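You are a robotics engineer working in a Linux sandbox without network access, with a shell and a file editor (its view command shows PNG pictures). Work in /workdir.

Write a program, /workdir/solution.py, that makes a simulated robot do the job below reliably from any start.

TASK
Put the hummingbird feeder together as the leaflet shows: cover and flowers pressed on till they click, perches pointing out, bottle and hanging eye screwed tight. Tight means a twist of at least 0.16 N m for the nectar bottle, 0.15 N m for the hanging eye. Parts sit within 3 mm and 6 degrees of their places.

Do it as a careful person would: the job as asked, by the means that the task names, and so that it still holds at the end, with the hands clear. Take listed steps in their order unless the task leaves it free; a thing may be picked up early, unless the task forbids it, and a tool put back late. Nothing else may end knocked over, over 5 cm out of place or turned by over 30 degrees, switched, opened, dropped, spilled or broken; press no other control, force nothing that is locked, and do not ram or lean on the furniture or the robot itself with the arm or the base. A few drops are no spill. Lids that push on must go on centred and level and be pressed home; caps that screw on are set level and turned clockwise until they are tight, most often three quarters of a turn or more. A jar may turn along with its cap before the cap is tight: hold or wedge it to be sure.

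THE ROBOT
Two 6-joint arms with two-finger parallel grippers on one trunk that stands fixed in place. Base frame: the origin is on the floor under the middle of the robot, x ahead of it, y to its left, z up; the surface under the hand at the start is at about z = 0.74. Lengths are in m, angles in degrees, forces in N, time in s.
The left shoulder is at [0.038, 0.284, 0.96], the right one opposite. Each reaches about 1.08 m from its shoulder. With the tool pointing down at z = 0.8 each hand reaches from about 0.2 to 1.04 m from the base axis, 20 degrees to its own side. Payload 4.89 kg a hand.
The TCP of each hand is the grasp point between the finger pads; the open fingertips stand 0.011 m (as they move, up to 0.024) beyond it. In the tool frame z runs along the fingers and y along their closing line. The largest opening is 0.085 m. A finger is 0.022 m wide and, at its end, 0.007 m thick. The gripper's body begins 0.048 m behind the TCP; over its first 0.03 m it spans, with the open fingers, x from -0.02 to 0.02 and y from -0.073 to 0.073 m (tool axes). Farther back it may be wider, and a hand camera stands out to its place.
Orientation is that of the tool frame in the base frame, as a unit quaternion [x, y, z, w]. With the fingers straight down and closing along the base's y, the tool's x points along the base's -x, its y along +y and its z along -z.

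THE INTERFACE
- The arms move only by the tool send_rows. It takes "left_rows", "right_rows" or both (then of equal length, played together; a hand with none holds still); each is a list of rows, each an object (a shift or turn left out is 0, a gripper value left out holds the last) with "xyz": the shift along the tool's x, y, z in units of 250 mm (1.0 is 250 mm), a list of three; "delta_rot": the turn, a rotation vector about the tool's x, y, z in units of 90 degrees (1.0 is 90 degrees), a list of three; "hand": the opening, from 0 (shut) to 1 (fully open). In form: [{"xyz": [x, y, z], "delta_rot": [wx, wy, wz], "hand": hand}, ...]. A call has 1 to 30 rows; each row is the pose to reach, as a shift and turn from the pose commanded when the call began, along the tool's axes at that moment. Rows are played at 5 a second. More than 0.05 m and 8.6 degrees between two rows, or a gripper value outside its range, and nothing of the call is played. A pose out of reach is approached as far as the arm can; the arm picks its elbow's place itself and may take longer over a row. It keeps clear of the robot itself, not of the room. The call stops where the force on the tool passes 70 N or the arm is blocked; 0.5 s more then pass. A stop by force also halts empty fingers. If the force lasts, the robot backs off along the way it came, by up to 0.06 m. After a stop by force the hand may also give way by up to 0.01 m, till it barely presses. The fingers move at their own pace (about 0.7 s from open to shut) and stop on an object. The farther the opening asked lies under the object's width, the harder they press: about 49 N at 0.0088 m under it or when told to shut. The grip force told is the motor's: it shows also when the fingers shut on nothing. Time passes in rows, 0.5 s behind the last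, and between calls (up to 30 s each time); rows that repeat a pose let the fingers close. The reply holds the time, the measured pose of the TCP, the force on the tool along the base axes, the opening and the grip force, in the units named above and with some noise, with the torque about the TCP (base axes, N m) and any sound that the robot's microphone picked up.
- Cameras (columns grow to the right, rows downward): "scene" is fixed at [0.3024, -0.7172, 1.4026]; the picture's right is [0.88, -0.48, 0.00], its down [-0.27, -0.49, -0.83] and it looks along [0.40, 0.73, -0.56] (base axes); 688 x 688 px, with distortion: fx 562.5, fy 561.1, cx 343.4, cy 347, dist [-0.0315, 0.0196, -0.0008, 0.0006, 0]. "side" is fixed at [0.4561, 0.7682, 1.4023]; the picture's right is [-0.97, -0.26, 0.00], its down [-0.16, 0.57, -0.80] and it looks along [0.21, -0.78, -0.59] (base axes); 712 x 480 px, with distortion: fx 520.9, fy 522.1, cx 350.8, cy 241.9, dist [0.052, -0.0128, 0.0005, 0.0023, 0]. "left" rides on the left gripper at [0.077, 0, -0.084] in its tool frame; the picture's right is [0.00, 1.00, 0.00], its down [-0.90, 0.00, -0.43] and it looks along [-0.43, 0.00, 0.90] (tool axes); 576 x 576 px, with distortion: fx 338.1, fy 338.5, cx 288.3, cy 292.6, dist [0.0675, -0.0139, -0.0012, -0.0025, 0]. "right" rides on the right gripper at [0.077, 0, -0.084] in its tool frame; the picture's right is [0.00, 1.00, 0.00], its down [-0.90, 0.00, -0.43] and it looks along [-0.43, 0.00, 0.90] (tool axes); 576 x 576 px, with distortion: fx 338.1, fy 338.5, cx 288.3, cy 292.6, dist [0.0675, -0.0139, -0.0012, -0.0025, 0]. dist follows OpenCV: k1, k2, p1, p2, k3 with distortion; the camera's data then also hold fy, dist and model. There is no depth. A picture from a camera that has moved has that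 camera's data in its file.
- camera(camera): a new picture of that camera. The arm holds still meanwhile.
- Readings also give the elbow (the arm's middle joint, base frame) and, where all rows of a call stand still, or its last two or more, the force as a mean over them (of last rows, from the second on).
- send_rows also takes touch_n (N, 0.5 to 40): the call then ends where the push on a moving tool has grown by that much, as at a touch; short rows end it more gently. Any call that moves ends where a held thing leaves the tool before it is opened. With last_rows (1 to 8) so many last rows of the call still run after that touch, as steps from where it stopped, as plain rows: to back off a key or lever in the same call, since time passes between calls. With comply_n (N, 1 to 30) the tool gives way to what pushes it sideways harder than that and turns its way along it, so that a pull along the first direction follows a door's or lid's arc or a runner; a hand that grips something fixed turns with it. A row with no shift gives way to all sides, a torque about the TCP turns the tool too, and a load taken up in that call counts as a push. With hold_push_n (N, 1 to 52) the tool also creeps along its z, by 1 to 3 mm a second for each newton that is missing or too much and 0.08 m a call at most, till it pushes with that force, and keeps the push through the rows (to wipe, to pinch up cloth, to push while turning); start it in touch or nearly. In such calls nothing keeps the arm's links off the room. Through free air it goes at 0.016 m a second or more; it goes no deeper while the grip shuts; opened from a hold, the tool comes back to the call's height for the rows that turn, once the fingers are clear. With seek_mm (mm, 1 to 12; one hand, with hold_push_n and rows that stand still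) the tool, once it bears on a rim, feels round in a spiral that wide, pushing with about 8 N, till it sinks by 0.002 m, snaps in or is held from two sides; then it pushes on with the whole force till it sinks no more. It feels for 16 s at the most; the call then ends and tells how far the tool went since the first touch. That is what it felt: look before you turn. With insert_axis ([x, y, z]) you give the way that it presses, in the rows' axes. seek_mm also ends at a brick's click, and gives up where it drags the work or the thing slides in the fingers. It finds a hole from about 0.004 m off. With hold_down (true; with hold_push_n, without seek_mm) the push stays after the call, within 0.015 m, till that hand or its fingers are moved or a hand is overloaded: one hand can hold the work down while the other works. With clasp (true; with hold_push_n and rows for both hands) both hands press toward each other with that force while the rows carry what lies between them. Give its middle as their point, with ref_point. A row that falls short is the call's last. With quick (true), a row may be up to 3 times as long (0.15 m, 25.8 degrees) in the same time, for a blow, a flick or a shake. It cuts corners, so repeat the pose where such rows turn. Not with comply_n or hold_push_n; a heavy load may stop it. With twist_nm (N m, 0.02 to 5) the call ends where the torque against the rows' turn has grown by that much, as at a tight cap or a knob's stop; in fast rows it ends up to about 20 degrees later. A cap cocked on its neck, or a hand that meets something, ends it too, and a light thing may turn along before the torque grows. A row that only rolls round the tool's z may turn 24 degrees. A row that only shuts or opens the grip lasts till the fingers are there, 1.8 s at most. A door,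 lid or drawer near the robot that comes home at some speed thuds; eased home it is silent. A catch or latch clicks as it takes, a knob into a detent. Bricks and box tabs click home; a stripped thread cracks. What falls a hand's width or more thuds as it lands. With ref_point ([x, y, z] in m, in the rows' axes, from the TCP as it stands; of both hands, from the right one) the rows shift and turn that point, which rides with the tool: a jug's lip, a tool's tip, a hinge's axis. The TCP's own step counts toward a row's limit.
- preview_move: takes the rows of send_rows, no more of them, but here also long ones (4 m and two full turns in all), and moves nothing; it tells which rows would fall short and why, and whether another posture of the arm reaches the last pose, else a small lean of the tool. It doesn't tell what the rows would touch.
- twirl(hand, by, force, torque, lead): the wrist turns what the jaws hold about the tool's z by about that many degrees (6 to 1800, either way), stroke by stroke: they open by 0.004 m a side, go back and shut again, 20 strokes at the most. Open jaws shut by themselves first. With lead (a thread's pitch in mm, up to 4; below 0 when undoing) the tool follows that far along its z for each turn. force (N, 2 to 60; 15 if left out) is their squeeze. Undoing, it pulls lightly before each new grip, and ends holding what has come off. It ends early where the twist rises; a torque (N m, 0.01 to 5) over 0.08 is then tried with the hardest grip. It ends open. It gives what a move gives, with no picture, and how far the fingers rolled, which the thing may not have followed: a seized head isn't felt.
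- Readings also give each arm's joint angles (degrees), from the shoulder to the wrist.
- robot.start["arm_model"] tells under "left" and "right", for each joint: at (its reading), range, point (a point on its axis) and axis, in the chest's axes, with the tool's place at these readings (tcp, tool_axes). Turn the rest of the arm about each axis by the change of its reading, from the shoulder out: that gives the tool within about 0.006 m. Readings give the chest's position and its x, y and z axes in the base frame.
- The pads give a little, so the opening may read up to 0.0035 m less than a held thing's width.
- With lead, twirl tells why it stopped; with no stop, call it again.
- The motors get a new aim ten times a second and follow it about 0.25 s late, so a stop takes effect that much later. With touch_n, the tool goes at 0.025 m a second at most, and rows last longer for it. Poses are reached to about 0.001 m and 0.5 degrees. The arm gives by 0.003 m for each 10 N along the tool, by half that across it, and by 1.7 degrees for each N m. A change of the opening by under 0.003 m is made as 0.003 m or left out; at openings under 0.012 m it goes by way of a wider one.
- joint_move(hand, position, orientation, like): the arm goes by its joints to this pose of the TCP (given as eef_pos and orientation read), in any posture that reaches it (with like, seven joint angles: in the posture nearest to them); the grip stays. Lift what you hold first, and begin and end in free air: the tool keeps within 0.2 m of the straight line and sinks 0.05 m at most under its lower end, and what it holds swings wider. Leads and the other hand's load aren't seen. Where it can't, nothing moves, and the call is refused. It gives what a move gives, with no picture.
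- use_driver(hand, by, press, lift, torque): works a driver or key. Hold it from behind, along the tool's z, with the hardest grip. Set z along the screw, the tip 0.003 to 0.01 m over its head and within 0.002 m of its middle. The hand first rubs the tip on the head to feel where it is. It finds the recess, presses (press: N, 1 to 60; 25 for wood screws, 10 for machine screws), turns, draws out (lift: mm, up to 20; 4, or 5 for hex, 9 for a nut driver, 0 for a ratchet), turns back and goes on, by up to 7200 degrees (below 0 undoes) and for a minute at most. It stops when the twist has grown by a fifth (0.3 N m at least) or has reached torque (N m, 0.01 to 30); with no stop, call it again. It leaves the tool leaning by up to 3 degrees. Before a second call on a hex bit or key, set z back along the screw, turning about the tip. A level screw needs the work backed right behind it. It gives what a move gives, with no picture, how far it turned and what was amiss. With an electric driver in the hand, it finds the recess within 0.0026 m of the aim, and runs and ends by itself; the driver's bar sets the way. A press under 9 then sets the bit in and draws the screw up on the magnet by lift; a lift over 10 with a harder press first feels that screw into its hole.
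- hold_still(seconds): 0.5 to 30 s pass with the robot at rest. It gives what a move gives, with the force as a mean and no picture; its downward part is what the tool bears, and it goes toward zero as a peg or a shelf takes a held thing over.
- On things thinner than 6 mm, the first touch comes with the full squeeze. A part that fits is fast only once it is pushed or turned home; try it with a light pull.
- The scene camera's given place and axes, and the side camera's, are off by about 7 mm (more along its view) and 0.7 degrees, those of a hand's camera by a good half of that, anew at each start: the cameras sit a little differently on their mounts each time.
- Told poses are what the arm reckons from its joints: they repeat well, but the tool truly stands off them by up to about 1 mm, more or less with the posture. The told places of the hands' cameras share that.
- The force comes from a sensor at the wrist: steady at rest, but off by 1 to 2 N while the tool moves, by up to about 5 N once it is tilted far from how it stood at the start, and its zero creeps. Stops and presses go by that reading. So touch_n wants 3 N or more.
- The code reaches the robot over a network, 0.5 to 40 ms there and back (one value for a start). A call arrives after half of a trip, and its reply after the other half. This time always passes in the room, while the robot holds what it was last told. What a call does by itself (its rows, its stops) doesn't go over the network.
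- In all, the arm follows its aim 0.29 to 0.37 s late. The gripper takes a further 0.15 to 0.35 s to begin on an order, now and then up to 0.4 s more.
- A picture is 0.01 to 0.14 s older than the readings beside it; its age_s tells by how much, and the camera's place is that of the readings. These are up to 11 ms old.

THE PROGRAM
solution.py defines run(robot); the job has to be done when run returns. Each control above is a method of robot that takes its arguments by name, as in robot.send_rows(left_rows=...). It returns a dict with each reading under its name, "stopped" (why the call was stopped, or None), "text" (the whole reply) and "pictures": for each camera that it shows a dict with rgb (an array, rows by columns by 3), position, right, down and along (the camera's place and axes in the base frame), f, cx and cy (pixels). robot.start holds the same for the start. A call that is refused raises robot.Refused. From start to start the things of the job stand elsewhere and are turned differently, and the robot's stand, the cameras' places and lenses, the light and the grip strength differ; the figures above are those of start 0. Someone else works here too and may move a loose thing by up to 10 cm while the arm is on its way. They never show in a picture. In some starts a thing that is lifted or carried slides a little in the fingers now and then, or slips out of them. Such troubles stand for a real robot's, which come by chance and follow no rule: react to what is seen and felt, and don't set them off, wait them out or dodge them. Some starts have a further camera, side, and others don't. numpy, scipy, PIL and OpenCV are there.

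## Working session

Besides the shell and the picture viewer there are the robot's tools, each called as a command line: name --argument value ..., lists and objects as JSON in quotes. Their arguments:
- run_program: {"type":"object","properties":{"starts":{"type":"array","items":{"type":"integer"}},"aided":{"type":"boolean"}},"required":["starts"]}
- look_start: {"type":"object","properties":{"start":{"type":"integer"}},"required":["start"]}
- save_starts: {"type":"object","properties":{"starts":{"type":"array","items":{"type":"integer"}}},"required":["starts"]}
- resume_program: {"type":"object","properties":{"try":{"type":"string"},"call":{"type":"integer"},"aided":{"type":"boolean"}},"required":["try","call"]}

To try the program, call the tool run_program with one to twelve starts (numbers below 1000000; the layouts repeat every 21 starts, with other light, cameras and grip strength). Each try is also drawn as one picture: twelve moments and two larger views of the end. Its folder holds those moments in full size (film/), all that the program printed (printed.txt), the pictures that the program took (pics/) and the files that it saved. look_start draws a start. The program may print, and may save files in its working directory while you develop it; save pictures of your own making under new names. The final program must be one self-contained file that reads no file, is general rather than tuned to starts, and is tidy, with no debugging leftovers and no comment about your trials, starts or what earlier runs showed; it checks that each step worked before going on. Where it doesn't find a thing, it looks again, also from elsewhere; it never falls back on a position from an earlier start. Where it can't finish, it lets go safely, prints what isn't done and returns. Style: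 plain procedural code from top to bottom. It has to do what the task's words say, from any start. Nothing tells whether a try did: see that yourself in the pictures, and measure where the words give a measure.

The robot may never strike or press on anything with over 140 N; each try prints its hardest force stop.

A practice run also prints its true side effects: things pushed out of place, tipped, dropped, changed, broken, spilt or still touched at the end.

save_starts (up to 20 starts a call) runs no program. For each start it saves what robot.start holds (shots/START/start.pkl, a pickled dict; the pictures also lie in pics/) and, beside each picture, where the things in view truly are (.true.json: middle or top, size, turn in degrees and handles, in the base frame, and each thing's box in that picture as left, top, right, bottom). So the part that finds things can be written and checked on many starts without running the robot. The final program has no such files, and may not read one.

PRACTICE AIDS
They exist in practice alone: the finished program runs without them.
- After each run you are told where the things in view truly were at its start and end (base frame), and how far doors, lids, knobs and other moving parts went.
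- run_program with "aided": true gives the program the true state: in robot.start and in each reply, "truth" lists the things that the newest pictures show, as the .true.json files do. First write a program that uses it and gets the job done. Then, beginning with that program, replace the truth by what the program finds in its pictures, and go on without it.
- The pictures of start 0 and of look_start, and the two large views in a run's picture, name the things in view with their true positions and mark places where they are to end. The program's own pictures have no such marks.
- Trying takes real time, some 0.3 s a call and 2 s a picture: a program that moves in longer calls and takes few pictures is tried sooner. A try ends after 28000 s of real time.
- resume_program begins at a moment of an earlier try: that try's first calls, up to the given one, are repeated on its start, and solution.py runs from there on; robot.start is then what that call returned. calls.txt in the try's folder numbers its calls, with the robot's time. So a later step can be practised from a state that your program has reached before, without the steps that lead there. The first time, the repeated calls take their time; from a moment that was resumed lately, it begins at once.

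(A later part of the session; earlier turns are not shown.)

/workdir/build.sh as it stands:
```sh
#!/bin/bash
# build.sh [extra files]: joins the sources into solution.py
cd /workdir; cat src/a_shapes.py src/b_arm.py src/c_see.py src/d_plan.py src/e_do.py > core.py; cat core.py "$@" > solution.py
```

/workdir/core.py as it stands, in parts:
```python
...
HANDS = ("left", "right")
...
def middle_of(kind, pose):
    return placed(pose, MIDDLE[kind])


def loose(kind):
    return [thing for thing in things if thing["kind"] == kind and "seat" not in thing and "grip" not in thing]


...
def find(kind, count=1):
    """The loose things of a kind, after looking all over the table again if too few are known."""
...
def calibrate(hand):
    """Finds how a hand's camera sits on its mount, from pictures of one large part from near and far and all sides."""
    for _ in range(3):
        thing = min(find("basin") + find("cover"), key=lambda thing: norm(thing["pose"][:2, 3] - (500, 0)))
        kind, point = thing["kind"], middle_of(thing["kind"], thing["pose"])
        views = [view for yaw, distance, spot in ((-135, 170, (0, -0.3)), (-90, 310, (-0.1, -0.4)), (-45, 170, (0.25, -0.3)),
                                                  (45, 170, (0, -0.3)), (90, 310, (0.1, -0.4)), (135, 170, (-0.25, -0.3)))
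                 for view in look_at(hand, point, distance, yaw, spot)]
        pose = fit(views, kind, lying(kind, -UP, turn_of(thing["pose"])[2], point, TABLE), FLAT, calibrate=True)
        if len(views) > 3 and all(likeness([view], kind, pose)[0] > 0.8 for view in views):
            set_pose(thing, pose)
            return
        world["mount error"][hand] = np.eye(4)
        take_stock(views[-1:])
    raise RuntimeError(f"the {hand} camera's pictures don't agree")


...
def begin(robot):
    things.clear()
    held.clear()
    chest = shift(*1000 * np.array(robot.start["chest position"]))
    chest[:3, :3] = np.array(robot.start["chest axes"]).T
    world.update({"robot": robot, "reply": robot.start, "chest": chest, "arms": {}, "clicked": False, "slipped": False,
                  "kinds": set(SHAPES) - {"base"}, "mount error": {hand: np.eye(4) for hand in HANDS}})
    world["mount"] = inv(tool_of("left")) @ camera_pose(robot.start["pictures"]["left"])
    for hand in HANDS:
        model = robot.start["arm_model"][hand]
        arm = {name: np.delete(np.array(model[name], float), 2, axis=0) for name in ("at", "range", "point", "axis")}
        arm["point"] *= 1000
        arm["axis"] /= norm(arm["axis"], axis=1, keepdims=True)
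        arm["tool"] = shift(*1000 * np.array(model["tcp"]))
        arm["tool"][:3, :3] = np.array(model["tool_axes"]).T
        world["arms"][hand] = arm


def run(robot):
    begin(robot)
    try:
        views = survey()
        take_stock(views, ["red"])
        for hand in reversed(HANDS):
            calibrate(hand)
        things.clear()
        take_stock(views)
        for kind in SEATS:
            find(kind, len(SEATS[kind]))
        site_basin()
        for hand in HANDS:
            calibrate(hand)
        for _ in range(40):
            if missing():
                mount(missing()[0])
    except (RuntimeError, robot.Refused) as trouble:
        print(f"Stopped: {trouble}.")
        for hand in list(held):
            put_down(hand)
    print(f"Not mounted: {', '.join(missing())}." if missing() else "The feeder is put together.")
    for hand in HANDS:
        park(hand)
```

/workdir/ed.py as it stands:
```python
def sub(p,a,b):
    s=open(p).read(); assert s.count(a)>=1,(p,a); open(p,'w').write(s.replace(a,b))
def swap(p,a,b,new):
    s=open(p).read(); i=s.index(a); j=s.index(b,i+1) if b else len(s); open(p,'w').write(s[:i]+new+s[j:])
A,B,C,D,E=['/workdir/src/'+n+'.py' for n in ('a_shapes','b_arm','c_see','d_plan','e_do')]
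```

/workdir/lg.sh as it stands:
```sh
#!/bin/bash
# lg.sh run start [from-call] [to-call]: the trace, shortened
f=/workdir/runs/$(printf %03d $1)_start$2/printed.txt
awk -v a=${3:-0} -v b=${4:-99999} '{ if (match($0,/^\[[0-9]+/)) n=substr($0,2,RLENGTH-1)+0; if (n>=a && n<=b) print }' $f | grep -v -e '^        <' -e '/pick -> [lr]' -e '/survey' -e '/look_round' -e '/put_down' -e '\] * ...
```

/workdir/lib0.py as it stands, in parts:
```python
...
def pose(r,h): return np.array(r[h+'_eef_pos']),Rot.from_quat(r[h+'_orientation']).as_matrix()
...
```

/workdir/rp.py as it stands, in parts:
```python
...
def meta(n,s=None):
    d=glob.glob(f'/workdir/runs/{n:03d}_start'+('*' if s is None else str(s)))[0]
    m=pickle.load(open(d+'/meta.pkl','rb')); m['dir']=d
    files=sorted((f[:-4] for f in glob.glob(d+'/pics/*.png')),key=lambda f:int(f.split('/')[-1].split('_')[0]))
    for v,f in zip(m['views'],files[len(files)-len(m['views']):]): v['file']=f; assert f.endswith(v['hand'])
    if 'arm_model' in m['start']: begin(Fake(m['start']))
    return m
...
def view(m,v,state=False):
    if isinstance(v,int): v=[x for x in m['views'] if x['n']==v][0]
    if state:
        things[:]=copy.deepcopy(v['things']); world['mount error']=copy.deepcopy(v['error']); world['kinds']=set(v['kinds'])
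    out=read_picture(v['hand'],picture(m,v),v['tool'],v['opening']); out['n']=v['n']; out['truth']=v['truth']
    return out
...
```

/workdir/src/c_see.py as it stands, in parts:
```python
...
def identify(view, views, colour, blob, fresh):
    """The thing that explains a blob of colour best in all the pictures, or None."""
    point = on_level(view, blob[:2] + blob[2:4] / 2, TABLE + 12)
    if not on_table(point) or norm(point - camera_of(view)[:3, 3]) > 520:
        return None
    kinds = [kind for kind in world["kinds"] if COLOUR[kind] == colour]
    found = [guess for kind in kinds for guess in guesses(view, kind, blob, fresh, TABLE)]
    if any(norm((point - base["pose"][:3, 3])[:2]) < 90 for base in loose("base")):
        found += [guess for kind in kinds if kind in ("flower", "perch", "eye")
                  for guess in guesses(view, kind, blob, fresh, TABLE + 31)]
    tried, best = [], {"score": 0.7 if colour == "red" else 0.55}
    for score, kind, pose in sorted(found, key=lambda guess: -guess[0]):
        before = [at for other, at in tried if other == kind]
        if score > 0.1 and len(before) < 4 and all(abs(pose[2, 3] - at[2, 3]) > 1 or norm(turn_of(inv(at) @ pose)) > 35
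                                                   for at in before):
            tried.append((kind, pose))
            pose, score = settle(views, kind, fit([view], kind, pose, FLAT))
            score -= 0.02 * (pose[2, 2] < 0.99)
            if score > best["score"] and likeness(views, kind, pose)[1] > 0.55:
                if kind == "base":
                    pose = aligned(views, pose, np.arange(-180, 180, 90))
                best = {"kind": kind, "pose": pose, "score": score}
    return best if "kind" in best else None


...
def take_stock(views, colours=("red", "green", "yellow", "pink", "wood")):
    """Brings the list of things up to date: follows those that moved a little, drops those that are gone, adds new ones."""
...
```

```bash
cd /workdir; cat > q.py <<'E'
from ed import *
sub(C,'''    tried, best = [], {"score": 0.7 if colour == "red" else 0.55}''','''    tried, best = [], {"score": 0.7 if colour == "red" else 0.55}''')
sub(C,'''            score -= 0.02 * (pose[2, 2] < 0.99)
''','''            # Things mostly stand upright, and a basin fills nearly all of a cover's outline.
            score += 0.1 * (kind == "basin") - 0.02 * (pose[2, 2] < 0.99)
''')
sub(D,'''min(find("basin") + find("cover"), key''','''min(loose("basin") + loose("cover") or find("basin"), key''')
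sub(E,'''        take_stock(views, ["red"])
''','''        for hand in HANDS:
            take_stock([view for view in views if view["hand"] == hand], ["red"])
''')
E
python q.py; ./build.sh dbg.py; cat > q.py <<'E'
from rp import *
for r,s in ((24,1),(24,2),(23,0)):
    m=meta(r,s)
    vs=[view(m,v) for v in m['views'][:8]]
    take_stock(vs[:4],['red']); take_stock(vs[4:],['red']); print([(t['kind'],middle_of(t['kind'],t['pose']).round(),round(t['score'],2)) for t in things])
E
python q.py
```

```text
[('basin', array([875., -25., 754.]), np.float64(1.02)), ('cover', array([909., 180., 754.]), np.float64(0.91)), ('moat', array([ 932., -337.,  748.]), np.float64(0.9))]
[('basin', array([875., -45., 754.]), np.float64(1.05)), ('cover', array([826., 145., 758.]), np.float64(0.92)), ('moat', array([ 874., -424.,  748.]), np.float64(0.94))]
[('basin', array([713., -28., 754.]), np.float64(1.08)), ('cover', array([740., 218., 754.]), np.float64(0.92)), ('moat', array([905.,  83., 748.]), np.float64(0.95))]
```

run_program --starts '[1,2]' --aided true

```text
start 1: the program ran to its end; ended at 1573 s after 542 calls; force stops 0; side effects: none; picture: runs/025_start1/film.png
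truly, at the start (base frame, m): nectar basin middle [0.874, -0.023, 0.754], turned -148.0 degrees; perch middle [0.752, 0.176, 0.754], turned -101.0 degrees; perch middle [0.719, 0.085, 0.754], turned 73.0 degrees; perch middle [0.696, 0.309, 0.754], turned 69.0 degrees; perch middle [0.723, 0.394, 0.754], turned -18.0 degrees; ant moat middle [0.929, -0.337, 0.748], turned 45.0 degrees; feeder cover middle [0.909, 0.184, 0.754], turned 25.0 degrees; feeding flower middle [0.813, -0.21, 0.751], turned 52.0 degrees; feeding flower middle [0.588, -0.19, 0.751], turned 48.0 degrees; feeding flower middle [0.992, -0.071, 0.751], turned 20.0 degrees; feeding flower middle [0.819, -0.277, 0.751], turned -98.0 degrees; nectar bottle middle [0.71, -0.035, 0.768], turned -119.0 degrees; hanging eye middle [0.847, -0.152, 0.747], turned 68.0 degrees; flower holder middle [0.755, -0.215, 0.747], turned -90.0 degrees; bottle holder middle [0.94, -0.16, 0.753], turned -90.0 degrees
truly, at the end (base frame, m): nectar basin middle [0.564, 0.139, 0.754], turned -160.0 degrees; perch middle [0.517, 0.214, 0.772], turned 122.0 degrees; perch middle [0.639, 0.187, 0.772], turned 32.0 degrees; perch middle [0.489, 0.091, 0.772], turned -148.0 degrees; perch middle [0.612, 0.064, 0.772], turned -58.0 degrees; ant moat middle [0.565, 0.139, 0.892], turned 92.0 degrees; feeder cover middle [0.564, 0.139, 0.773], turned 32.0 degrees; feeding flower middle [0.526, 0.115, 0.775], turned 78.0 degrees; feeding flower middle [0.602, 0.163, 0.775], turned 77.0 degrees; feeding flower middle [0.54, 0.177, 0.775], turned -147.0 degrees; feeding flower middle [0.588, 0.101, 0.775], turned -66.0 degrees; nectar bottle middle [0.564, 0.139, 0.834], turned -104.0 degrees; hanging eye middle [0.847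, -0.152, 0.747], turned 68.0 degrees; flower holder middle [0.755, -0.215, 0.747], turned -90.0 degrees
r [601.9 164.  782.3] z[-0.24, 0.61, 0.75]> pinch(w22 low0 l43) 37.83) 9.5s
[516|1467s]  forget <flower [601.9 164.  782.3] z[-0.24, 0.61, 0.75]> -> None 
[516|1467s]  look_round [601.9 164.  782.3]
[520|1475s]   add <flower [601.6 164.  782.3] z[-0.25, 0.61, 0.75]> -> True 0.97 err[-0.4  1.   7.3] tilt0 yaw77.0
[520|1475s]  /look_round -> None 
[520|1475s]  follow <flower [601.9 164.  782.3] z[-0.24, 0.61, 0.75]> #1 -> False like[0.44, 0.57] err[-0.1  1.   7.3] tilt0 yaw77.0
[520|1475s] /pick -> None 
[520|1475s] === MOUNT flower cpu 367 
[520|1475s] pick flower #24 1
[520|1475s]  plan_pick 1 24 None 4.1s
[520|1475s]  plan_pick 1 0 (left <flower [601.6 164.  782.3] z[-0.25, 0.61, 0.75]> pinch(w22 low0 l43) 37.83) 10.0s
[523|1501s]  forget <flower [601.6 164.  782.3] z[-0.25, 0.61, 0.75]> -> None 
[523|1501s]  look_round [601.6 164.  782.3]
[527|1508s]   add <flower [601.9 164.3 782.3] z[-0.23, 0.62, 0.75]> -> True 0.95 err[-0.1  1.3  7.3] tilt0 yaw77.0
[527|1508s]  /look_round -> None 
[527|1508s]  follow <flower [601.6 164.  782.3] z[-0.25, 0.61, 0.75]> #1 -> False like[0.39, 0.64] err[-0.4  1.   7.3] tilt0 yaw77.0
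[527|1508s] /pick -> None 
[527|1508s] === MOUNT flower cpu 382 
[527|1508s] pick flower #24 1
[527|1508s]  plan_pick 1 24 None 4.5s
[527|1508s]  plan_pick 1 0 (left <flower [601.9 164.3 782.3] z[-0.23, 0.62, 0.75]> pinch(w22 low0 l43) 37.83) 9.2s
[530|1533s]  forget <flower [601.9 164.3 782.3] z[-0.23, 0.62, 0.75]> -> None 
[530|1533s]  look_round [601.9 164.3 782.3]
[534|1541s]   add <flower [602.9 163.7 782.1] z[0.0, -0.0, 1.0]> -> True 1.00 err[0.9 0.7 7.1] tilt0 yaw77.0
[534|1541s]  /look_round -> None 
[534|1541s]  follow <flower [601.9 164.3 782.3] z[-0.23, 0.62, 0.75]> #1 -> False like[0.47, 0.57] err[-0.1  1.3  7.3] tilt0 yaw77.0
[534|1541s] /pick -> None 
[534|1541s] === MOUNT flower cpu 396 
[534|1541s] pick flower #24 1
[534|1541s]  plan_pick 1 24 None 5.5s
[534|1541s]  plan_pick 1 0 (left <flower [602.9 163.7 782.1] z[0.0, -0.0, 1.0]> pinch(w13 low0 l30) 28.80) 5.0s
[537|1563s]  forget <flower [602.9 163.7 782.1] z[0.0, -0.0, 1.0]> -> None 
[537|1563s]  look_round [602.9 163.7 782.1]
[541|1571s]   add <flower [602.  163.6 782.3] z[-0.25, 0.61, 0.75]> -> True 0.97 err[-0.   0.6  7.3] tilt0 yaw77.0
[541|1571s]  /look_round -> None 
[541|1571s]  follow <flower [602.9 163.7 782.1] z[0.0, -0.0, 1.0]> #1 -> False like[0.44, 0.62] err[0.9 0.7 7.1] tilt0 yaw77.0
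[541|1571s] /pick -> None 
Not mounted: flower, eye.
[542|1573s] end cpu 408

start 2: the program ran to its end; ended at 1405 s after 546 calls; force stops 0; side effects: none; picture: runs/025_start2/film.png
truly, at the start (base frame, m): nectar basin middle [0.878, -0.037, 0.754], turned -88.0 degrees; perch middle [0.591, 0.003, 0.754], turned -26.0 degrees; perch middle [0.808, 0.291, 0.754], turned -175.0 degrees; perch middle [0.553, 0.25, 0.754], turned -68.0 degrees; perch middle [0.614, 0.131, 0.754], turned -71.0 degrees; ant moat middle [0.877, -0.417, 0.748], turned -170.0 degrees; feeder cover middle [0.831, 0.155, 0.754], turned -79.0 degrees; feeding flower middle [0.829, -0.253, 0.751], turned -64.0 degrees; feeding flower middle [0.782, 0.031, 0.751], turned -56.0 degrees; feeding flower middle [0.696, 0.039, 0.751], turned -143.0 degrees; feeding flower middle [0.774, -0.444, 0.751], turned 145.0 degrees; nectar bottle middle [0.999, -0.17, 0.768], turned -5.0 degrees; hanging eye middle [0.839, -0.172, 0.747], turned 81.0 degrees; flower holder middle [0.755, -0.265, 0.747], turned -90.0 degrees; bottle holder middle [0.937, -0.211, 0.753], turned -85.0 degrees
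truly, at the end (base frame, m): nectar basin middle [0.55, -0.126, 0.754], turned -104.0 degrees; perch middle [0.553, -0.215, 0.772], turned -88.0 degrees; perch middle [0.547, -0.037, 0.772], turned 92.0 degrees; perch middle [0.461, -0.129, 0.772], turned -178.0 degrees; perch middle [0.639, -0.123, 0.771], turned 2.0 degrees; ant moat middle [0.55, -0.126, 0.892], turned -169.0 degrees; feeder cover middle [0.55, -0.126, 0.773], turned -178.0 degrees; feeding flower middle [0.551, -0.171, 0.775], turned -91.0 degrees; feeding flower middle [0.595, -0.125, 0.775], turned -95.0 degrees; feeding flower middle [0.548, -0.081, 0.775], turned 173.0 degrees; feeding flower middle [0.505, -0.127, 0.775], turned 146.0 degrees; nectar bottle middle [0.55, -0.126, 0.834], turned -123.0 degrees; hanging eye middle [0.839, -0.172, 0.747], turned 81.0 degrees; flower holder middle [0.755, -0.265, 0.747], turned -90.0 degrees
509|1273s]  plan_pick 1 0 (right <flower [ 596.9 -123.6  782.1] z[-0.0, -0.0, 1.0]> pinch(w13 low0 l30) 28.80) 5.8s
[511|1288s]  follow <flower [ 602.1 -126.   782.1] z[-0.0, 0.0, 1.0]> #1 -> True like[0.77, 0.86] err[ 7.1 -1.   7.1] tilt0 yaw-95.0
[511|1288s]  forget <base [ 556.5 -123.2  763.5] z[-0.0, 0.0, 1.0]> -> None 
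[511|1288s]  forget <perch [ 640.7 -123.5  754. ] z[-0.0, -0.0, 1.0]> -> None 
[514|1296s]  take right <flower [ 602.1 -126.   782.1] z[-0.0, 0.0, 1.0]> 12.80 -> False opening 0.0
[516|1299s] /pick -> None 
[516|1299s] === MOUNT flower cpu 404 
[516|1299s] pick flower #24 1
[516|1299s]  plan_pick 1 24 None 7.3s
[516|1299s]  plan_pick 1 0 (left <flower [ 602.1 -126.   782.1] z[-0.0, 0.0, 1.0]> pinch(w13 low0 l15) 28.80) 3.7s
[519|1322s]  follow <flower [ 601.6 -122.5  782.1] z[-0.0, 0.0, 1.0]> #1 -> True like[0.84, 0.73] err[6.6 2.5 7.1] tilt0 yaw-95.0
[522|1329s]  take left <flower [ 601.6 -122.5  782.1] z[-0.0, 0.0, 1.0]> 12.80 -> False opening 0.0
[524|1331s] /pick -> None 
[524|1331s] === MOUNT flower cpu 416 
[524|1331s] pick flower #24 1
[524|1331s]  plan_pick 1 24 None 7.3s
[524|1331s]  plan_pick 1 0 (left <flower [ 601.6 -122.5  782.1] z[-0.0, 0.0, 1.0]> pinch(w13 low0 l15) 28.80) 4.0s
[526|1345s]  follow <flower [ 600.9 -122.   782.1] z[-0.0, -0.0, 1.0]> #1 -> True like[0.84, 0.7] err[5.9 3.  7.1] tilt0 yaw-95.0
[529|1352s]  take left <flower [ 600.9 -122.   782.1] z[-0.0, -0.0, 1.0]> 12.80 -> False opening 0.0
[531|1355s] /pick -> None 
[531|1355s] === MOUNT flower cpu 429 
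[531|1355s] pick flower #24 1
[531|1355s]  plan_pick 1 24 None 7.0s
[531|1355s]  plan_pick 1 0 (left <flower [ 600.9 -122.   782.1] z[-0.0, -0.0, 1.0]> pinch(w13 low0 l15) 28.80) 3.6s
[533|1366s]  follow <flower [ 600.8 -123.   782.1] z[-0.0, -0.0, 1.0]> #1 -> True like[0.81, 0.73] err[5.8 2.  7.1] tilt0 yaw-95.0
[536|1374s]  take left <flower [ 600.8 -123.   782.1] z[-0.0, -0.0, 1.0]> 12.80 -> False opening 0.0
[538|1376s] /pick -> None 
[538|1376s] === MOUNT flower cpu 441 
[538|1376s] pick flower #24 1
[538|1376s]  plan_pick 1 24 None 7.8s
[538|1376s]  plan_pick 1 0 (left <flower [ 600.8 -123.   782.1] z[-0.0, -0.0, 1.0]> pinch(w13 low0 l15) 28.80) 3.9s
[540|1389s]  follow <flower [ 600.5 -122.4  782.1] z[-0.0, 0.0, 1.0]> #1 -> True like[0.81, 0.73] err[5.5 2.6 7.1] tilt0 yaw-95.0
[543|1396s]  take left <flower [ 600.5 -122.4  782.1] z[-0.0, 0.0, 1.0]> 12.80 -> False opening 0.0
[545|1399s] /pick -> None 
Not mounted: flower, eye.
[546|1405s] end cpu 455
```

```bash
cd /workdir; ./lg.sh 25 1 | awk '/MOUNT moat/{f=1} f' | head -50; echo ======; ./lg.sh 25 2 | awk '/MOUNT moat/{f=1} f' | head -50
```

```text
[314|619s] === MOUNT moat cpu 25 
[314|619s] plan_pick 2 24 (right <moat [929.3 -335.9 748.2]> pinch(w54 low0 l0) 70) 0.1s
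[317|627s] follow <moat [929.5 -335.8 748.2]> -> True like[0.99, 1.0] err[0.5 1.2 0.2]
[320|633s] take right <moat [929.5 -335.8 748.2]> 54 -> True opening 53.7
[323|639s] measure_grip moat moved [0. 1. -1.] [-0. 1.1 0.4] [0.94, 1.0] err[-0.6 1.1 1.3] tilt1
[323|639s] follow <base [564.8 140.1 763.5]> -> True like[0.84, 0.46] err[0.8 1.1 0.]
[325|646s] lower right [564.8 140.1 885.] 19 1.20 -> 0.29 load[0.3, 0.01]
[325|646s] /insert -> [0. 0. 145.] 
[329|652s] follow <base [566.1 141.1 763.5]> -> True like[0.89, 0.69] err[2.1 2.1 0.]
[331|656s] follow <base [565.5 141.2 763.5]> #2 -> True like[0.89, 1.36] err[1.5 2.2 0.]
[334|665s] follow <base [565.3 141. 763.5]> #3 -> True like[0.89, 1.78] err[1.3 2. 0.]
[336|672s] follow <base [565.2 141.1 763.5]> #4 -> True like[0.88, 2.42] err[1.2 2.1 0.]
[338|676s] follow <base [565.4 140.9 763.5]> #5 -> True like[0.89, 3.01] err[1.4 1.9 0.]
[338|676s] forget <flower [603.6 165.8 775.2]> -> None 
[338|676s] look_round [565.4 140.9 740.]
[343|686s] add <flower [611.8 163.2 751.3] z[-0.11, 0.65, 0.75]> -> True 0.87 err[9.8 0.2 -23.7]
[343|686s] === MOUNT flower cpu 27 
[343|686s] plan_pick 1 24 None 2.1s
[343|686s] plan_pick 1 0 None 7.0s
[343|686s] forget <flower [611.8 163.2 751.3] z[-0.11, 0.65, 0.75]> -> None 
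[343|686s] look_round [611.8 163.2 751.3]
[347|703s] add <flower [602.6 163.6 782.1]> -> True 0.99 err[0.6 0.6 7.1]
[347|703s] /pick -> None 
[347|703s] === MOUNT flower cpu 37 
[347|703s] plan_pick 1 24 None 5.5s
[347|703s] plan_pick 1 0 (left <flower [602.6 163.6 782.1]> pinch(w13 low0 l30) 28.80) 4.9s
[350|724s] forget <flower [602.6 163.6 782.1]> -> None 
[350|724s] look_round [602.6 163.6 782.1]
[354|732s] add <flower [600.8 163.2 782.1] z[-0.0, 0.0, -1.0]> -> True 0.98 err[-1.2 0.2 7.1]
[354|732s] follow <flower [602.6 163.6 782.1]> -> False like[0.41, 0.63] err[0.6 0.6 7.1]
[354|732s] /pick -> None 
[354|732s] === MOUNT flower cpu 48 
[354|732s] plan_pick 1 24 (left <flower [600.8 163.2 782.1] z[-0.0, 0.0, -1.0]> pinch(w7 low1 l60) 23.40) 8.6s
[356|744s] forget <flower [600.8 163.2 782.1] z[-0.0, 0.0, -1.0]> -> None 
[356|744s] look_round [600.8 163.2 782.1]
[360|752s] add <flower [600.7 163.5 782.1] z[-0.0, 0.0, -1.0]> -> True 0.98 err[-1.3 0.5 7.1]
[360|752s] follow <flower [600.8 163.2 782.1] z[-0.0, 0.0, -1.0]> -> False like[0.26, 0.64] err[-1.2 0.2 7.1]
[360|752s] /pick -> None 
[360|752s] === MOUNT flower cpu 57 
[360|752s] plan_pick 1 24 (left <flower [600.7 163.5 782.1] z[-0.0, 0.0, -1.0]> pinch(w7 low1 l60) 23.40) 9.2s
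[362|765s] forget <flower [600.7 163.5 782.1] z[-0.0, 0.0, -1.0]> -> None 
[362|765s] look_round [600.7 163.5 782.1]
[366|773s] add <flower [602.6 164. 782.1]> -> True 1.00 err[0.6 1. 7.1]
[366|773s] follow <flower [600.7 163.5 782.1] z[-0.0, 0.0, -1.0]> -> False like[0.27, 0.63] err[-1.3 0.5 7.1]
[366|773s] /pick -> None 
[366|773s] === MOUNT flower cpu 67 
[366|773s] plan_pick 1 24 None 4.9s
[366|773s] plan_pick 1 0 (left <flower [602.6 164. 782.1]> pinch(w13 low0 l30) 28.80) 5.0s
[369|794s] forget <flower [602.6 164. 782.1]> -> None 
[369|794s] look_round [602.6 164. 782.1]
======
[327|602s] === MOUNT moat cpu 23 
[327|602s] plan_pick 2 24 (right <moat [876.2 -417.5 748.2]> pinch(w54 low0 l0) 70) 0.1s
[330|610s] follow <moat [876.9 -417.9 748.2]> -> True like[0.98, 1.0] err[-0.1 -0.9 0.2]
[333|616s] take right <moat [876.9 -417.9 748.2]> 54 -> True opening 53.0
[336|621s] measure_grip moat moved [0. -1.2 0.8] [0. 0. 0.1] [0.89, 1.0] err[0.7 -0.4 -0.5]
[336|621s] follow <base [561.4 -168.8 763.5]> -> True like[0.85, 0.44] err[0.4 -0.8 0.]
[338|627s] lower right [561.4 -168.8 885.] 19 1.20 -> -1.43 load[0.2, 0.02]
[338|627s] /insert -> [0. 0. 145.] 
[342|632s] follow <base [563.1 -168.5 763.5]> -> True like[0.87, 0.67] err[2.1 -0.5 0.]
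[344|637s] follow <base [562.4 -168.2 763.5]> #2 -> True like[0.9, 1.3] err[1.4 -0.2 0.]
[347|646s] follow <base [562.2 -168.3 763.5]> #3 -> True like[0.89, 1.8] err[1.2 -0.3 0.]
[349|652s] follow <base [562.3 -168.3 763.5]> #4 -> True like[0.89, 2.47] err[1.3 -0.3 0.]
[351|656s] follow <base [562.4 -168.5 763.5]> #5 -> True like[0.89, 3.11] err[1.4 -0.5 0.]
[351|656s] forget <flower [602.5 -146.5 775.2]> -> None 
[351|656s] look_round [562.4 -168.5 740.]
[355|662s] add <flower [598.3 -144.4 782.3] z[-0.09, 0.65, 0.75]> -> True 0.97 err[-1.7 1.6 7.3]
[355|662s] === MOUNT flower cpu 26 
[355|662s] plan_pick 1 24 None 10.2s
[355|662s] plan_pick 1 0 (right <flower [598.3 -144.4 782.3] z[-0.09, 0.65, 0.75]> pinch(w13 low0 l15) 21.80) 14.2s
[357|690s] follow <flower [599. -142.1 782.3] z[-0.19, 0.63, 0.75]> -> True like[0.98, 0.79] err[-1. 3.9 7.3]
[360|704s] take right <flower [599. -142.1 782.3] z[-0.19, 0.63, 0.75]> 12.80 -> False opening 0.0
[362|706s] /pick -> None 
[362|706s] === MOUNT flower cpu 57 
[362|706s] plan_pick 1 24 None 9.3s
[362|706s] plan_pick 1 0 (left <flower [599. -142.1 782.3] z[-0.19, 0.63, 0.75]> pinch(w22 low0 l36) 38.15) 15.3s
[365|740s] follow <flower [606.4 -142.1 782.3] z[-0.31, 0.58, 0.75]> -> True like[0.79, 0.68] err[6.4 3.9 7.3]
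[368|753s] take left <flower [606.4 -142.1 782.3] z[-0.31, 0.58, 0.75]> 22.15 -> False opening 12.9
[370|756s] /pick -> None 
[370|756s] === MOUNT flower cpu 88 
[370|756s] plan_pick 1 24 None 6.5s
[370|756s] plan_pick 1 0 (left <flower [606.4 -142.1 782.3] z[-0.31, 0.58, 0.75]> pinch(w22 low0 l36) 38.15) 14.4s
[372|777s] follow <flower [605.6 -139.6 782.3] z[-0.44, 0.49, 0.75]> -> True like[0.78, 0.81] err[5.6 4.4 7.3]
[375|790s] take left <flower [605.6 -139.6 782.3] z[-0.44, 0.49, 0.75]> 21.83 -> False opening 12.9
[377|793s] /pick -> None 
[377|793s] === MOUNT flower cpu 116 
[377|793s] plan_pick 1 24 None 6.2s
[377|793s] plan_pick 1 0 (left <flower [605.6 -139.6 782.3] z[-0.44, 0.49, 0.75]> pinch(w22 low0 l38) 37.83) 15.2s
[379|815s] follow <flower [607.2 -137.4 782.3] z[-0.4, 0.53, 0.75]> -> True like[0.74, 0.78] err[8.2 4.6 7.3]
[379|815s] forget <flower [607.2 -137.4 782.3] z[-0.4, 0.53, 0.75]> -> None 
[379|815s] add <perch [638.2 -119.1 776.3] z[-0.49, -0.28, -0.83]> -> False 0.75 err[1.2 0.9 5.3] tilt6
[382|830s] take left <flower [606.2 -136.8 782.3] z[-0.44, 0.5, 0.75]> 21.10 -> False opening 12.9
[384|833s] /pick -> None 
[384|833s] === MOUNT flower cpu 146 
[384|833s] plan_pick 1 24 None 9.7s
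[384|833s] plan_pick 1 0 (left <flower [606.2 -136.8 782.3] z[-0.44, 0.5, 0.75]> pinch(w21 low0 l42) 37.10) 16.7s
[386|860s] follow <flower [606.4 -133.2 782.3] z[-0.35, 0.56, 0.75]> -> True like[0.76, 0.8] err[6.4 3.8 7.3]
[386|860s] forget <base [562.4 -168.5 763.5]> -> None 
[389|869s] take left <flower [606.4 -133.2 782.3] z[-0.35, 0.56, 0.75]> 21.10 -> False opening 12.9
[391|872s] /pick -> None 
[391|872s] === MOUNT flower cpu 176 
```

```bash
cd /workdir; ./lg.sh 25 1 | awk '/MOUNT moat/{exit} 1' | grep -v -e 'take [lr].*True' -e '/insert' -e 'heard: snap' -e '/press_home -> True' -e 'forget' | cut -c1-140
```

```text
[0|0s] survey
[18|24s] add <cover [907.7 189.5 754.]> -> True 0.91 err[-1.3 5.5 -0.]
[18|24s] add <basin [872. -16. 754.]> -> True 1.03 err[-2. 7. -0.]
[18|24s] add <moat [931.6 -337. 748.2]> -> True 0.90 err[2.6 0. 0.2]
[30|43s] /calibrate -> None [1. -0.8 -3.4] [0.01, 0.05, 0.65]
[43|66s] /calibrate -> None [-5.8 0.5 -2.5] [-0.49, 0.1, 0.28]
[43|66s] add <moat [929.3 -335.9 748.2]> -> True 0.93 err[0.3 1.1 0.2]
[43|66s] add <cover [911.2 185. 754.]> -> True 0.92 err[2.2 1. 0.]
[43|66s] add <basin [874.8 -22.3 754.]> -> True 1.07 err[0.8 0.7 0.]
[43|66s] add <eye [848. -150.3 747.2] z[0.92, -0.36, -0.14]> -> True 0.86 err[1. 1.7 0.2] tilt98
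[43|66s] add <perch [697.4 309.9 754.]> -> True 0.75 err[1.4 0.9 -0.]
[43|66s] add <perch [720.2 85.6 754.]> -> True 0.77 err[1.2 0.6 -0.]
[43|66s] add <perch [723.5 395.1 754.]> -> True 0.73 err[0.5 1.1 0.]
[43|66s] add <perch [753. 177.2 754.]> -> True 0.77 err[1. 1.2 -0.]
[43|66s] add <flower [993. -69.6 751.2]> -> True 0.78 err[1. 1.4 0.2]
[43|66s] add <flower [588.8 -188.3 751.2]> -> True 0.82 err[0.8 1.7 0.2]
[43|66s] add <flower [819.5 -274.6 751.1]> -> True 0.83 err[0.5 2.4 0.1]
[43|66s] add <flower [813.5 -208.1 751.2]> -> True 0.80 err[0.5 1.9 0.2]
[43|66s] add <bottle [710.1 -32.6 768.] z[-0.47, -0.88, 0.0]> -> True 0.76 err[0.1 2.4 0.] tilt90
[43|66s] add <bottle holder [941. -159.4 753.]> -> True 0.94 err[1. 0.6 0.]
[43|66s] add <flower holder [755. -213.7 747.]> -> True 0.92 err[-0. 1.3 0.]
[43|66s] site_basin
[43|66s] plan_pick 1 24 (right <basin [874.8 -22.3 754.]> pinch(w3 low0 l0) 19) 0.7s
[46|80s] follow <basin [874.6 -22.5 754.]> -> True like[0.98, 0.96] err[0.6 0.5 0.]
[50|87s] put_down right #24
[52|93s] lower right [560. 140. 740.] 13 2.00 -> 0.10 load[0.6, 0.01]
[56|99s] /site_basin -> None 
[69|122s] /calibrate -> None [-5.1 0.1 -2.6] [-0.56, -0.1, 0.35]
[80|141s] /calibrate -> None [0.9 -1.2 -3.3] [-0.08, 0.22, 0.33]
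[80|141s] === MOUNT cover cpu 10 
[80|141s] site_basin
[80|141s] /site_basin -> None 
[80|141s] plan_pick 1 4 (left <cover [911.2 185. 754.]> pinch(w38 low0 l0) 54) 0.1s
[83|150s] follow <cover [910.7 184.6 754.]> -> True like[0.74, 0.98] err[1.7 0.6 0.]
[89|160s] measure_grip cover moved [-0.1 -0. 0.3] [-0. -1. 0.1] [0.6, 0.73] err[0.7 -1.2 -0.4]
[89|160s] follow <basin [561.8 140.4 754.]> -> True like[0.98, 0.75] err[0.8 -0.6 -0.]
[91|166s] lower left [561.8 140.4 759.] 16 1.20 -> 1.73 load[1.5, 0.02]
[99|177s] !! stopped in row 4 (left hand): the held thing left the tool; the commanded pose is now the measured one []
[101|180s] follow <base [561.7 139.8 763.5]> -> True like[0.82, 1.0] err[0.7 -0.2 0.]
[101|180s] === MOUNT flower cpu 11 
[101|180s] plan_pick 4 96 (right <flower [819.5 -274.6 751.1]> pinch(w13 low0 l0) 28.80) 0.1s
[104|186s] follow <flower [819.8 -274.7 751.1]> -> True like[0.91, 1.0] err[0.8 2.3 0.1]
[110|198s] measure_grip flower moved [-0.1 0.5 -0.4] [-0. -1. 0.3] [0.93, 0.66] err[-0. 1.9 0.3] tilt2
[110|198s] follow <base [561. 141.3 763.5]> -> True like[0.82, 1.0] err[0. 1.3 0.]
[112|203s] lower right [583.7 102.4 764.] 15 1.20 -> 1.86 load[2.4, -0.03]
[121|217s] follow <base [561.7 142.3 763.5]> -> True like[0.86, 1.0] err[-0.3 1.3 0.]
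[121|217s] === MOUNT flower cpu 12 
[121|217s] plan_pick 3 72 (right <flower [588.8 -188.3 751.2]> pinch(w13 low0 l0) 28.80) 0.2s
[123|220s] follow <flower [588.5 -188.2 751.2]> -> True like[0.92, 1.0] err[0.5 1.8 0.2]
[129|231s] measure_grip flower moved [-0. 0.3 -0.3] [0. -0.3 -0.1] [0.95, 0.64] err[-0.3 1.7 0.5] tilt2
[129|231s] follow <base [561.5 142.1 763.5]> -> True like[0.83, 1.0] err[-0.5 1.1 0.]
[131|237s] lower right [600.3 165. 764.] 15 1.20 -> 1.94 load[2.0, 0.02]
[140|250s] follow <base [562. 142.7 763.5]> -> True like[0.86, 1.0] err[-0. 1.7 0.]
[140|250s] === MOUNT flower cpu 13 
[140|250s] plan_pick 2 48 (right <flower [813.5 -208.1 751.2]> pinch(w13 low0 l0) 28.80) 0.1s
[142|253s] follow <flower [813.4 -208.1 751.2]> -> True like[0.92, 1.0] err[0.4 1.9 0.2]
[148|264s] measure_grip flower moved [-0.1 0.4 -0.1] [-0. -0.9 0.1] [0.94, 0.65] err[-0.1 1.4 -0.6] tilt2
[148|264s] follow <base [561.4 141.9 763.5]> -> True like[0.83, 1.0] err[-0.6 0.9 0.]
[150|270s] lower right [522.7 119. 764.] 15 1.20 -> 1.69 load[1.2, -0.01]
[158|283s] follow <base [561.9 142.7 763.5]> -> True like[0.87, 1.0] err[-0.1 1.7 0.]
[158|283s] === MOUNT flower cpu 14 
[158|283s] plan_pick 1 24 (right <flower [993.8 -70.1 751.2]> pinch(w13 low0 l30) 28.80) 2.2s
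[161|296s] follow <flower [992.5 -70. 751.2]> -> True like[0.89, 1.0] err[0.5 1. 0.2]
[161|296s] add <moat [1096.1 -162.5 748.2] z[-0.0, -0.0, -1.0]> -> True 0.73 err[167.1 174.5 0.2]
[167|308s] measure_grip flower moved [1. 0.4 -2.1] [0. -0.8 -0.1] [0.83, 0.58] err[0.1 -0.5 2.3] tilt2
[167|308s] follow <base [562. 142.1 763.5]> -> True like[0.86, 0.92] err[0. 1.1 0.]
[169|311s] lower right [539.1 180.8 764.] 15 1.20 -> 52.20 load[-1.9, 0.02]
[172|316s] measure_grip flower moved [-1.2 0.8 2.9] [0.2 1.8 -0.5] [0.83, 0.64] err[-1.5 0.8 -1.4] tilt2
[172|316s] follow <base [561.8 142.8 763.5]> -> True like[0.83, 0.87] err[-0.2 1.8 0.]
[174|322s] lower right [538.7 181.4 764.] 15 1.20 -> 0.67 load[1.6, -0.14]
[183|336s] follow <base [561.9 142.8 763.5]> -> True like[0.86, 1.0] err[-0.1 0.8 0.]
[183|336s] === MOUNT perch cpu 18 
[183|336s] plan_pick 4 4 (left <perch [723.5 395.1 754.]> pinch(w12 low0 l0) 28) 0.4s
[186|344s] follow <perch [723.1 393.3 754.]> -> True like[0.84, 0.98] err[0.1 -0.7 0.]
[192|354s] measure_grip perch moved [-0.1 -0.2 -0.4] [-0. -0.4 -0.] [0.85, 0.66] err[0.2 -0.3 0.6]
[192|354s] follow <base [562.4 141.7 763.5]> -> True like[0.83, 1.0] err[0.4 -0.3 0.]
[194|360s] lower left [598. 81.4 759.] 19 1.20 -> 0.44 load[1.0, 0.01]
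[198|366s] follow <base [562.6 141.2 763.5]> -> True like[0.85, 1.0] err[0.6 -0.8 0.]
[198|366s] === MOUNT perch cpu 19 
[198|366s] plan_pick 3 3 (right <perch [719.1 85.2 754.]> pinch(w12 low0 l0) 28) 0.3s
[201|374s] follow <perch [718.7 86. 754.]> -> True like[0.89, 1.0] err[-0.3 1. -0.]
[207|384s] measure_grip perch moved [-0.1 0.7 0.2] [-0. -0.5 -0.4] [0.92, 0.7] err[0.2 1.1 -0.5]
[207|384s] follow <base [561.8 142.2 763.5]> -> True like[0.82, 0.99] err[-0.2 0.2 0.]
[209|391s] lower right [621.7 178.3 759.] 19 1.20 -> -0.10 load[1.3, 0.01]
[213|395s] follow <base [561.6 142.4 763.5]> -> True like[0.86, 0.99] err[0.6 1.4 0.]
[213|395s] === MOUNT perch cpu 21 
[213|395s] plan_pick 2 2 (left <perch [696.5 308.8 754.]> pinch(w12 low0 l0) 28) 0.3s
[216|403s] follow <perch [696.5 308.9 754.]> -> True like[0.86, 0.99] err[0.5 -0.1 -0.]
[223|421s] measure_grip perch moved [0.1 0.5 -0.6] [-0. 1. -0.6] [0.35, 0.59] err[1.1 -0.3 0.9]
[223|421s] follow <base [562.7 140.9 763.5]> -> True like[0.84, 0.93] err[1.7 -0.1 0.]
[225|426s] lower left [502.6 105. 759.] 19 1.20 -> 1.03 load[0.7, 0.01]
[229|434s] follow <base [562.8 141.1 763.5]> -> True like[0.84, 0.98] err[0.8 -0.9 0.]
[229|434s] === MOUNT perch cpu 22 
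[229|434s] plan_pick 1 1 (left <perch [752.4 176.3 754.]> pinch(w12 low0 l0) 28) 0.2s
[231|439s] follow <perch [752.7 176.4 754.]> -> True like[0.86, 0.97] err[0.7 0.4 -0.]
[238|456s] measure_grip perch moved [-0. -0.5 0.6] [0. -0.3 0.2] [0.71, 0.47] err[0.1 0.6 -0.]
[238|456s] follow <base [563.4 141.5 763.5]> -> True like[0.79, 0.97] err[1.4 -0.5 0.]
[240|462s] lower left [525.8 200.6 759.] 19 1.20 -> -0.73 load[-0.1, 0.01]
[244|470s] follow <base [563.3 140.5 763.5]> -> True like[0.83, 0.97] err[1.3 0.5 0.]
[244|470s] === MOUNT bottle cpu 23 
[244|470s] plan_pick 1 24 (right <bottle [710.1 -32.6 768.] z[-0.47, -0.88, 0.0]> pinch(w56 low1 l90) 72) 0.1s
[247|476s] follow <bottle [710.4 -32.9 768.] z[-0.49, -0.87, 0.0]> -> True like[0.83, 0.96] err[0.4 2.1 0.] tilt90
[251|485s] hand_over right
[256|494s] measure_grip bottle moved [2.2 -0.4 -0.7] [0.8 -0.2 -0.4] [0.75, 1.58] err[-0.5 -0.3 0.4] tilt45
[262|505s] measure_grip bottle moved [0.6 0. 0.8] [-0.7 0.7 0.2] [0.58, 0.68] err[-0.8 -0.7 -0.3] tilt45
[262|505s] /hand_over -> left 
[265|511s] measure_grip bottle moved [-0. -0.1 -0.9] [0.1 -0.1 0.] [0.65, 0.69] err[-0.4 0.5 -0.] tilt1
[265|511s] follow <base [563.5 140.1 763.5]> -> True like[0.8, 0.97] err[1.5 0.1 0.]
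[267|516s] lower left [563.5 140.1 771.] 23 1.20 -> 13.98 load[-0.6, 0.0]
[270|519s] measure_grip bottle moved [0. -0.3 0.3] [0.1 0.1 0.1] [0.66, 0.7] err[-0.7 0.6 0.4] tilt1
[270|519s] follow <base [564.8 138.8 763.5]> -> True like[0.81, 0.97] err[0.8 -0.2 0.]
[272|524s] lower left [564.8 138.8 771.] 23 1.20 -> 14.67 load[0.0, 0.0]
[275|527s] measure_grip bottle moved [0. 0.2 -0.] [0. 0. 0.1] [0.66, 0.7] err[-0.4 0.2 -0.] tilt1
[275|527s] follow <base [566.2 137.7 763.5]> -> True like[0.82, 0.97] err[1.2 -0.3 0.]
[277|531s] lower left [567.9 136.7 771.] 23 1.20 -> 16.18 load[1.3, 0.01]
[280|534s] measure_grip bottle moved [-0. -0. 0.3] [0.1 -0. 0.1] [0.67, 0.7] err[-0.6 0.9 -0.4] tilt1
[280|534s] follow <base [566.1 137.7 763.5]> -> True like[0.82, 0.96] err[1.1 -0.3 0.]
[282|541s] lower left [564.3 138.7 771.] 23 1.20 -> 6.19 load[0.2, 0.01]
[282|541s] screw_tight left
[284|548s] screw_by left 112.60 3.20 -> True load[17.9, 0.04] z869.1 roll-125
[290|568s] screw_by left 220.30 3.20 -> True load[20.7, 0.05] z864.2 roll-125
[296|587s] screw_by left 219.80 3.20 -> True load[20.7, 0.03] z863.5 roll-125
[302|601s] screw_by left 220.10 3.20 -> False load[0.7, -0.04] z861.6 roll-48
[304|603s] screw_by left 2.50 0 -> True load[28.2, 0.12] z861.5 roll-50
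[305|604s] screw_by left 2.50 0 -> True load[28.0, 0.15] z861.5 roll-53
[306|606s] screw_by left 2.50 0 -> True load[28.9, 0.18] z861.4 roll-55
[307|606s] screw_by left 2.50 0 -> True load[29.2, 0.22] z861.4 roll-58
[308|608s] /screw_tight -> True 
[312|614s] follow <base [566.4 138.1 763.5]> -> True like[0.88, 0.7] err[2.4 -0.9 0.]
[312|614s] sits <perch [613.6 63.6 771.1] z[0.06, -0.09, 0.99]> True [0.66, 0.92] [-0.5 -0.5 -0.1]
[312|614s] sits <perch [640.9 185.3 771.1] z[0.09, 0.06, 0.99]> True [0.65, 0.9] [-0.1 0.8 -0.2]
[314|619s] follow <base [566.1 138.2 763.5]> #2 -> True like[0.86, 1.15] err[2.1 -0.8 0.]
```

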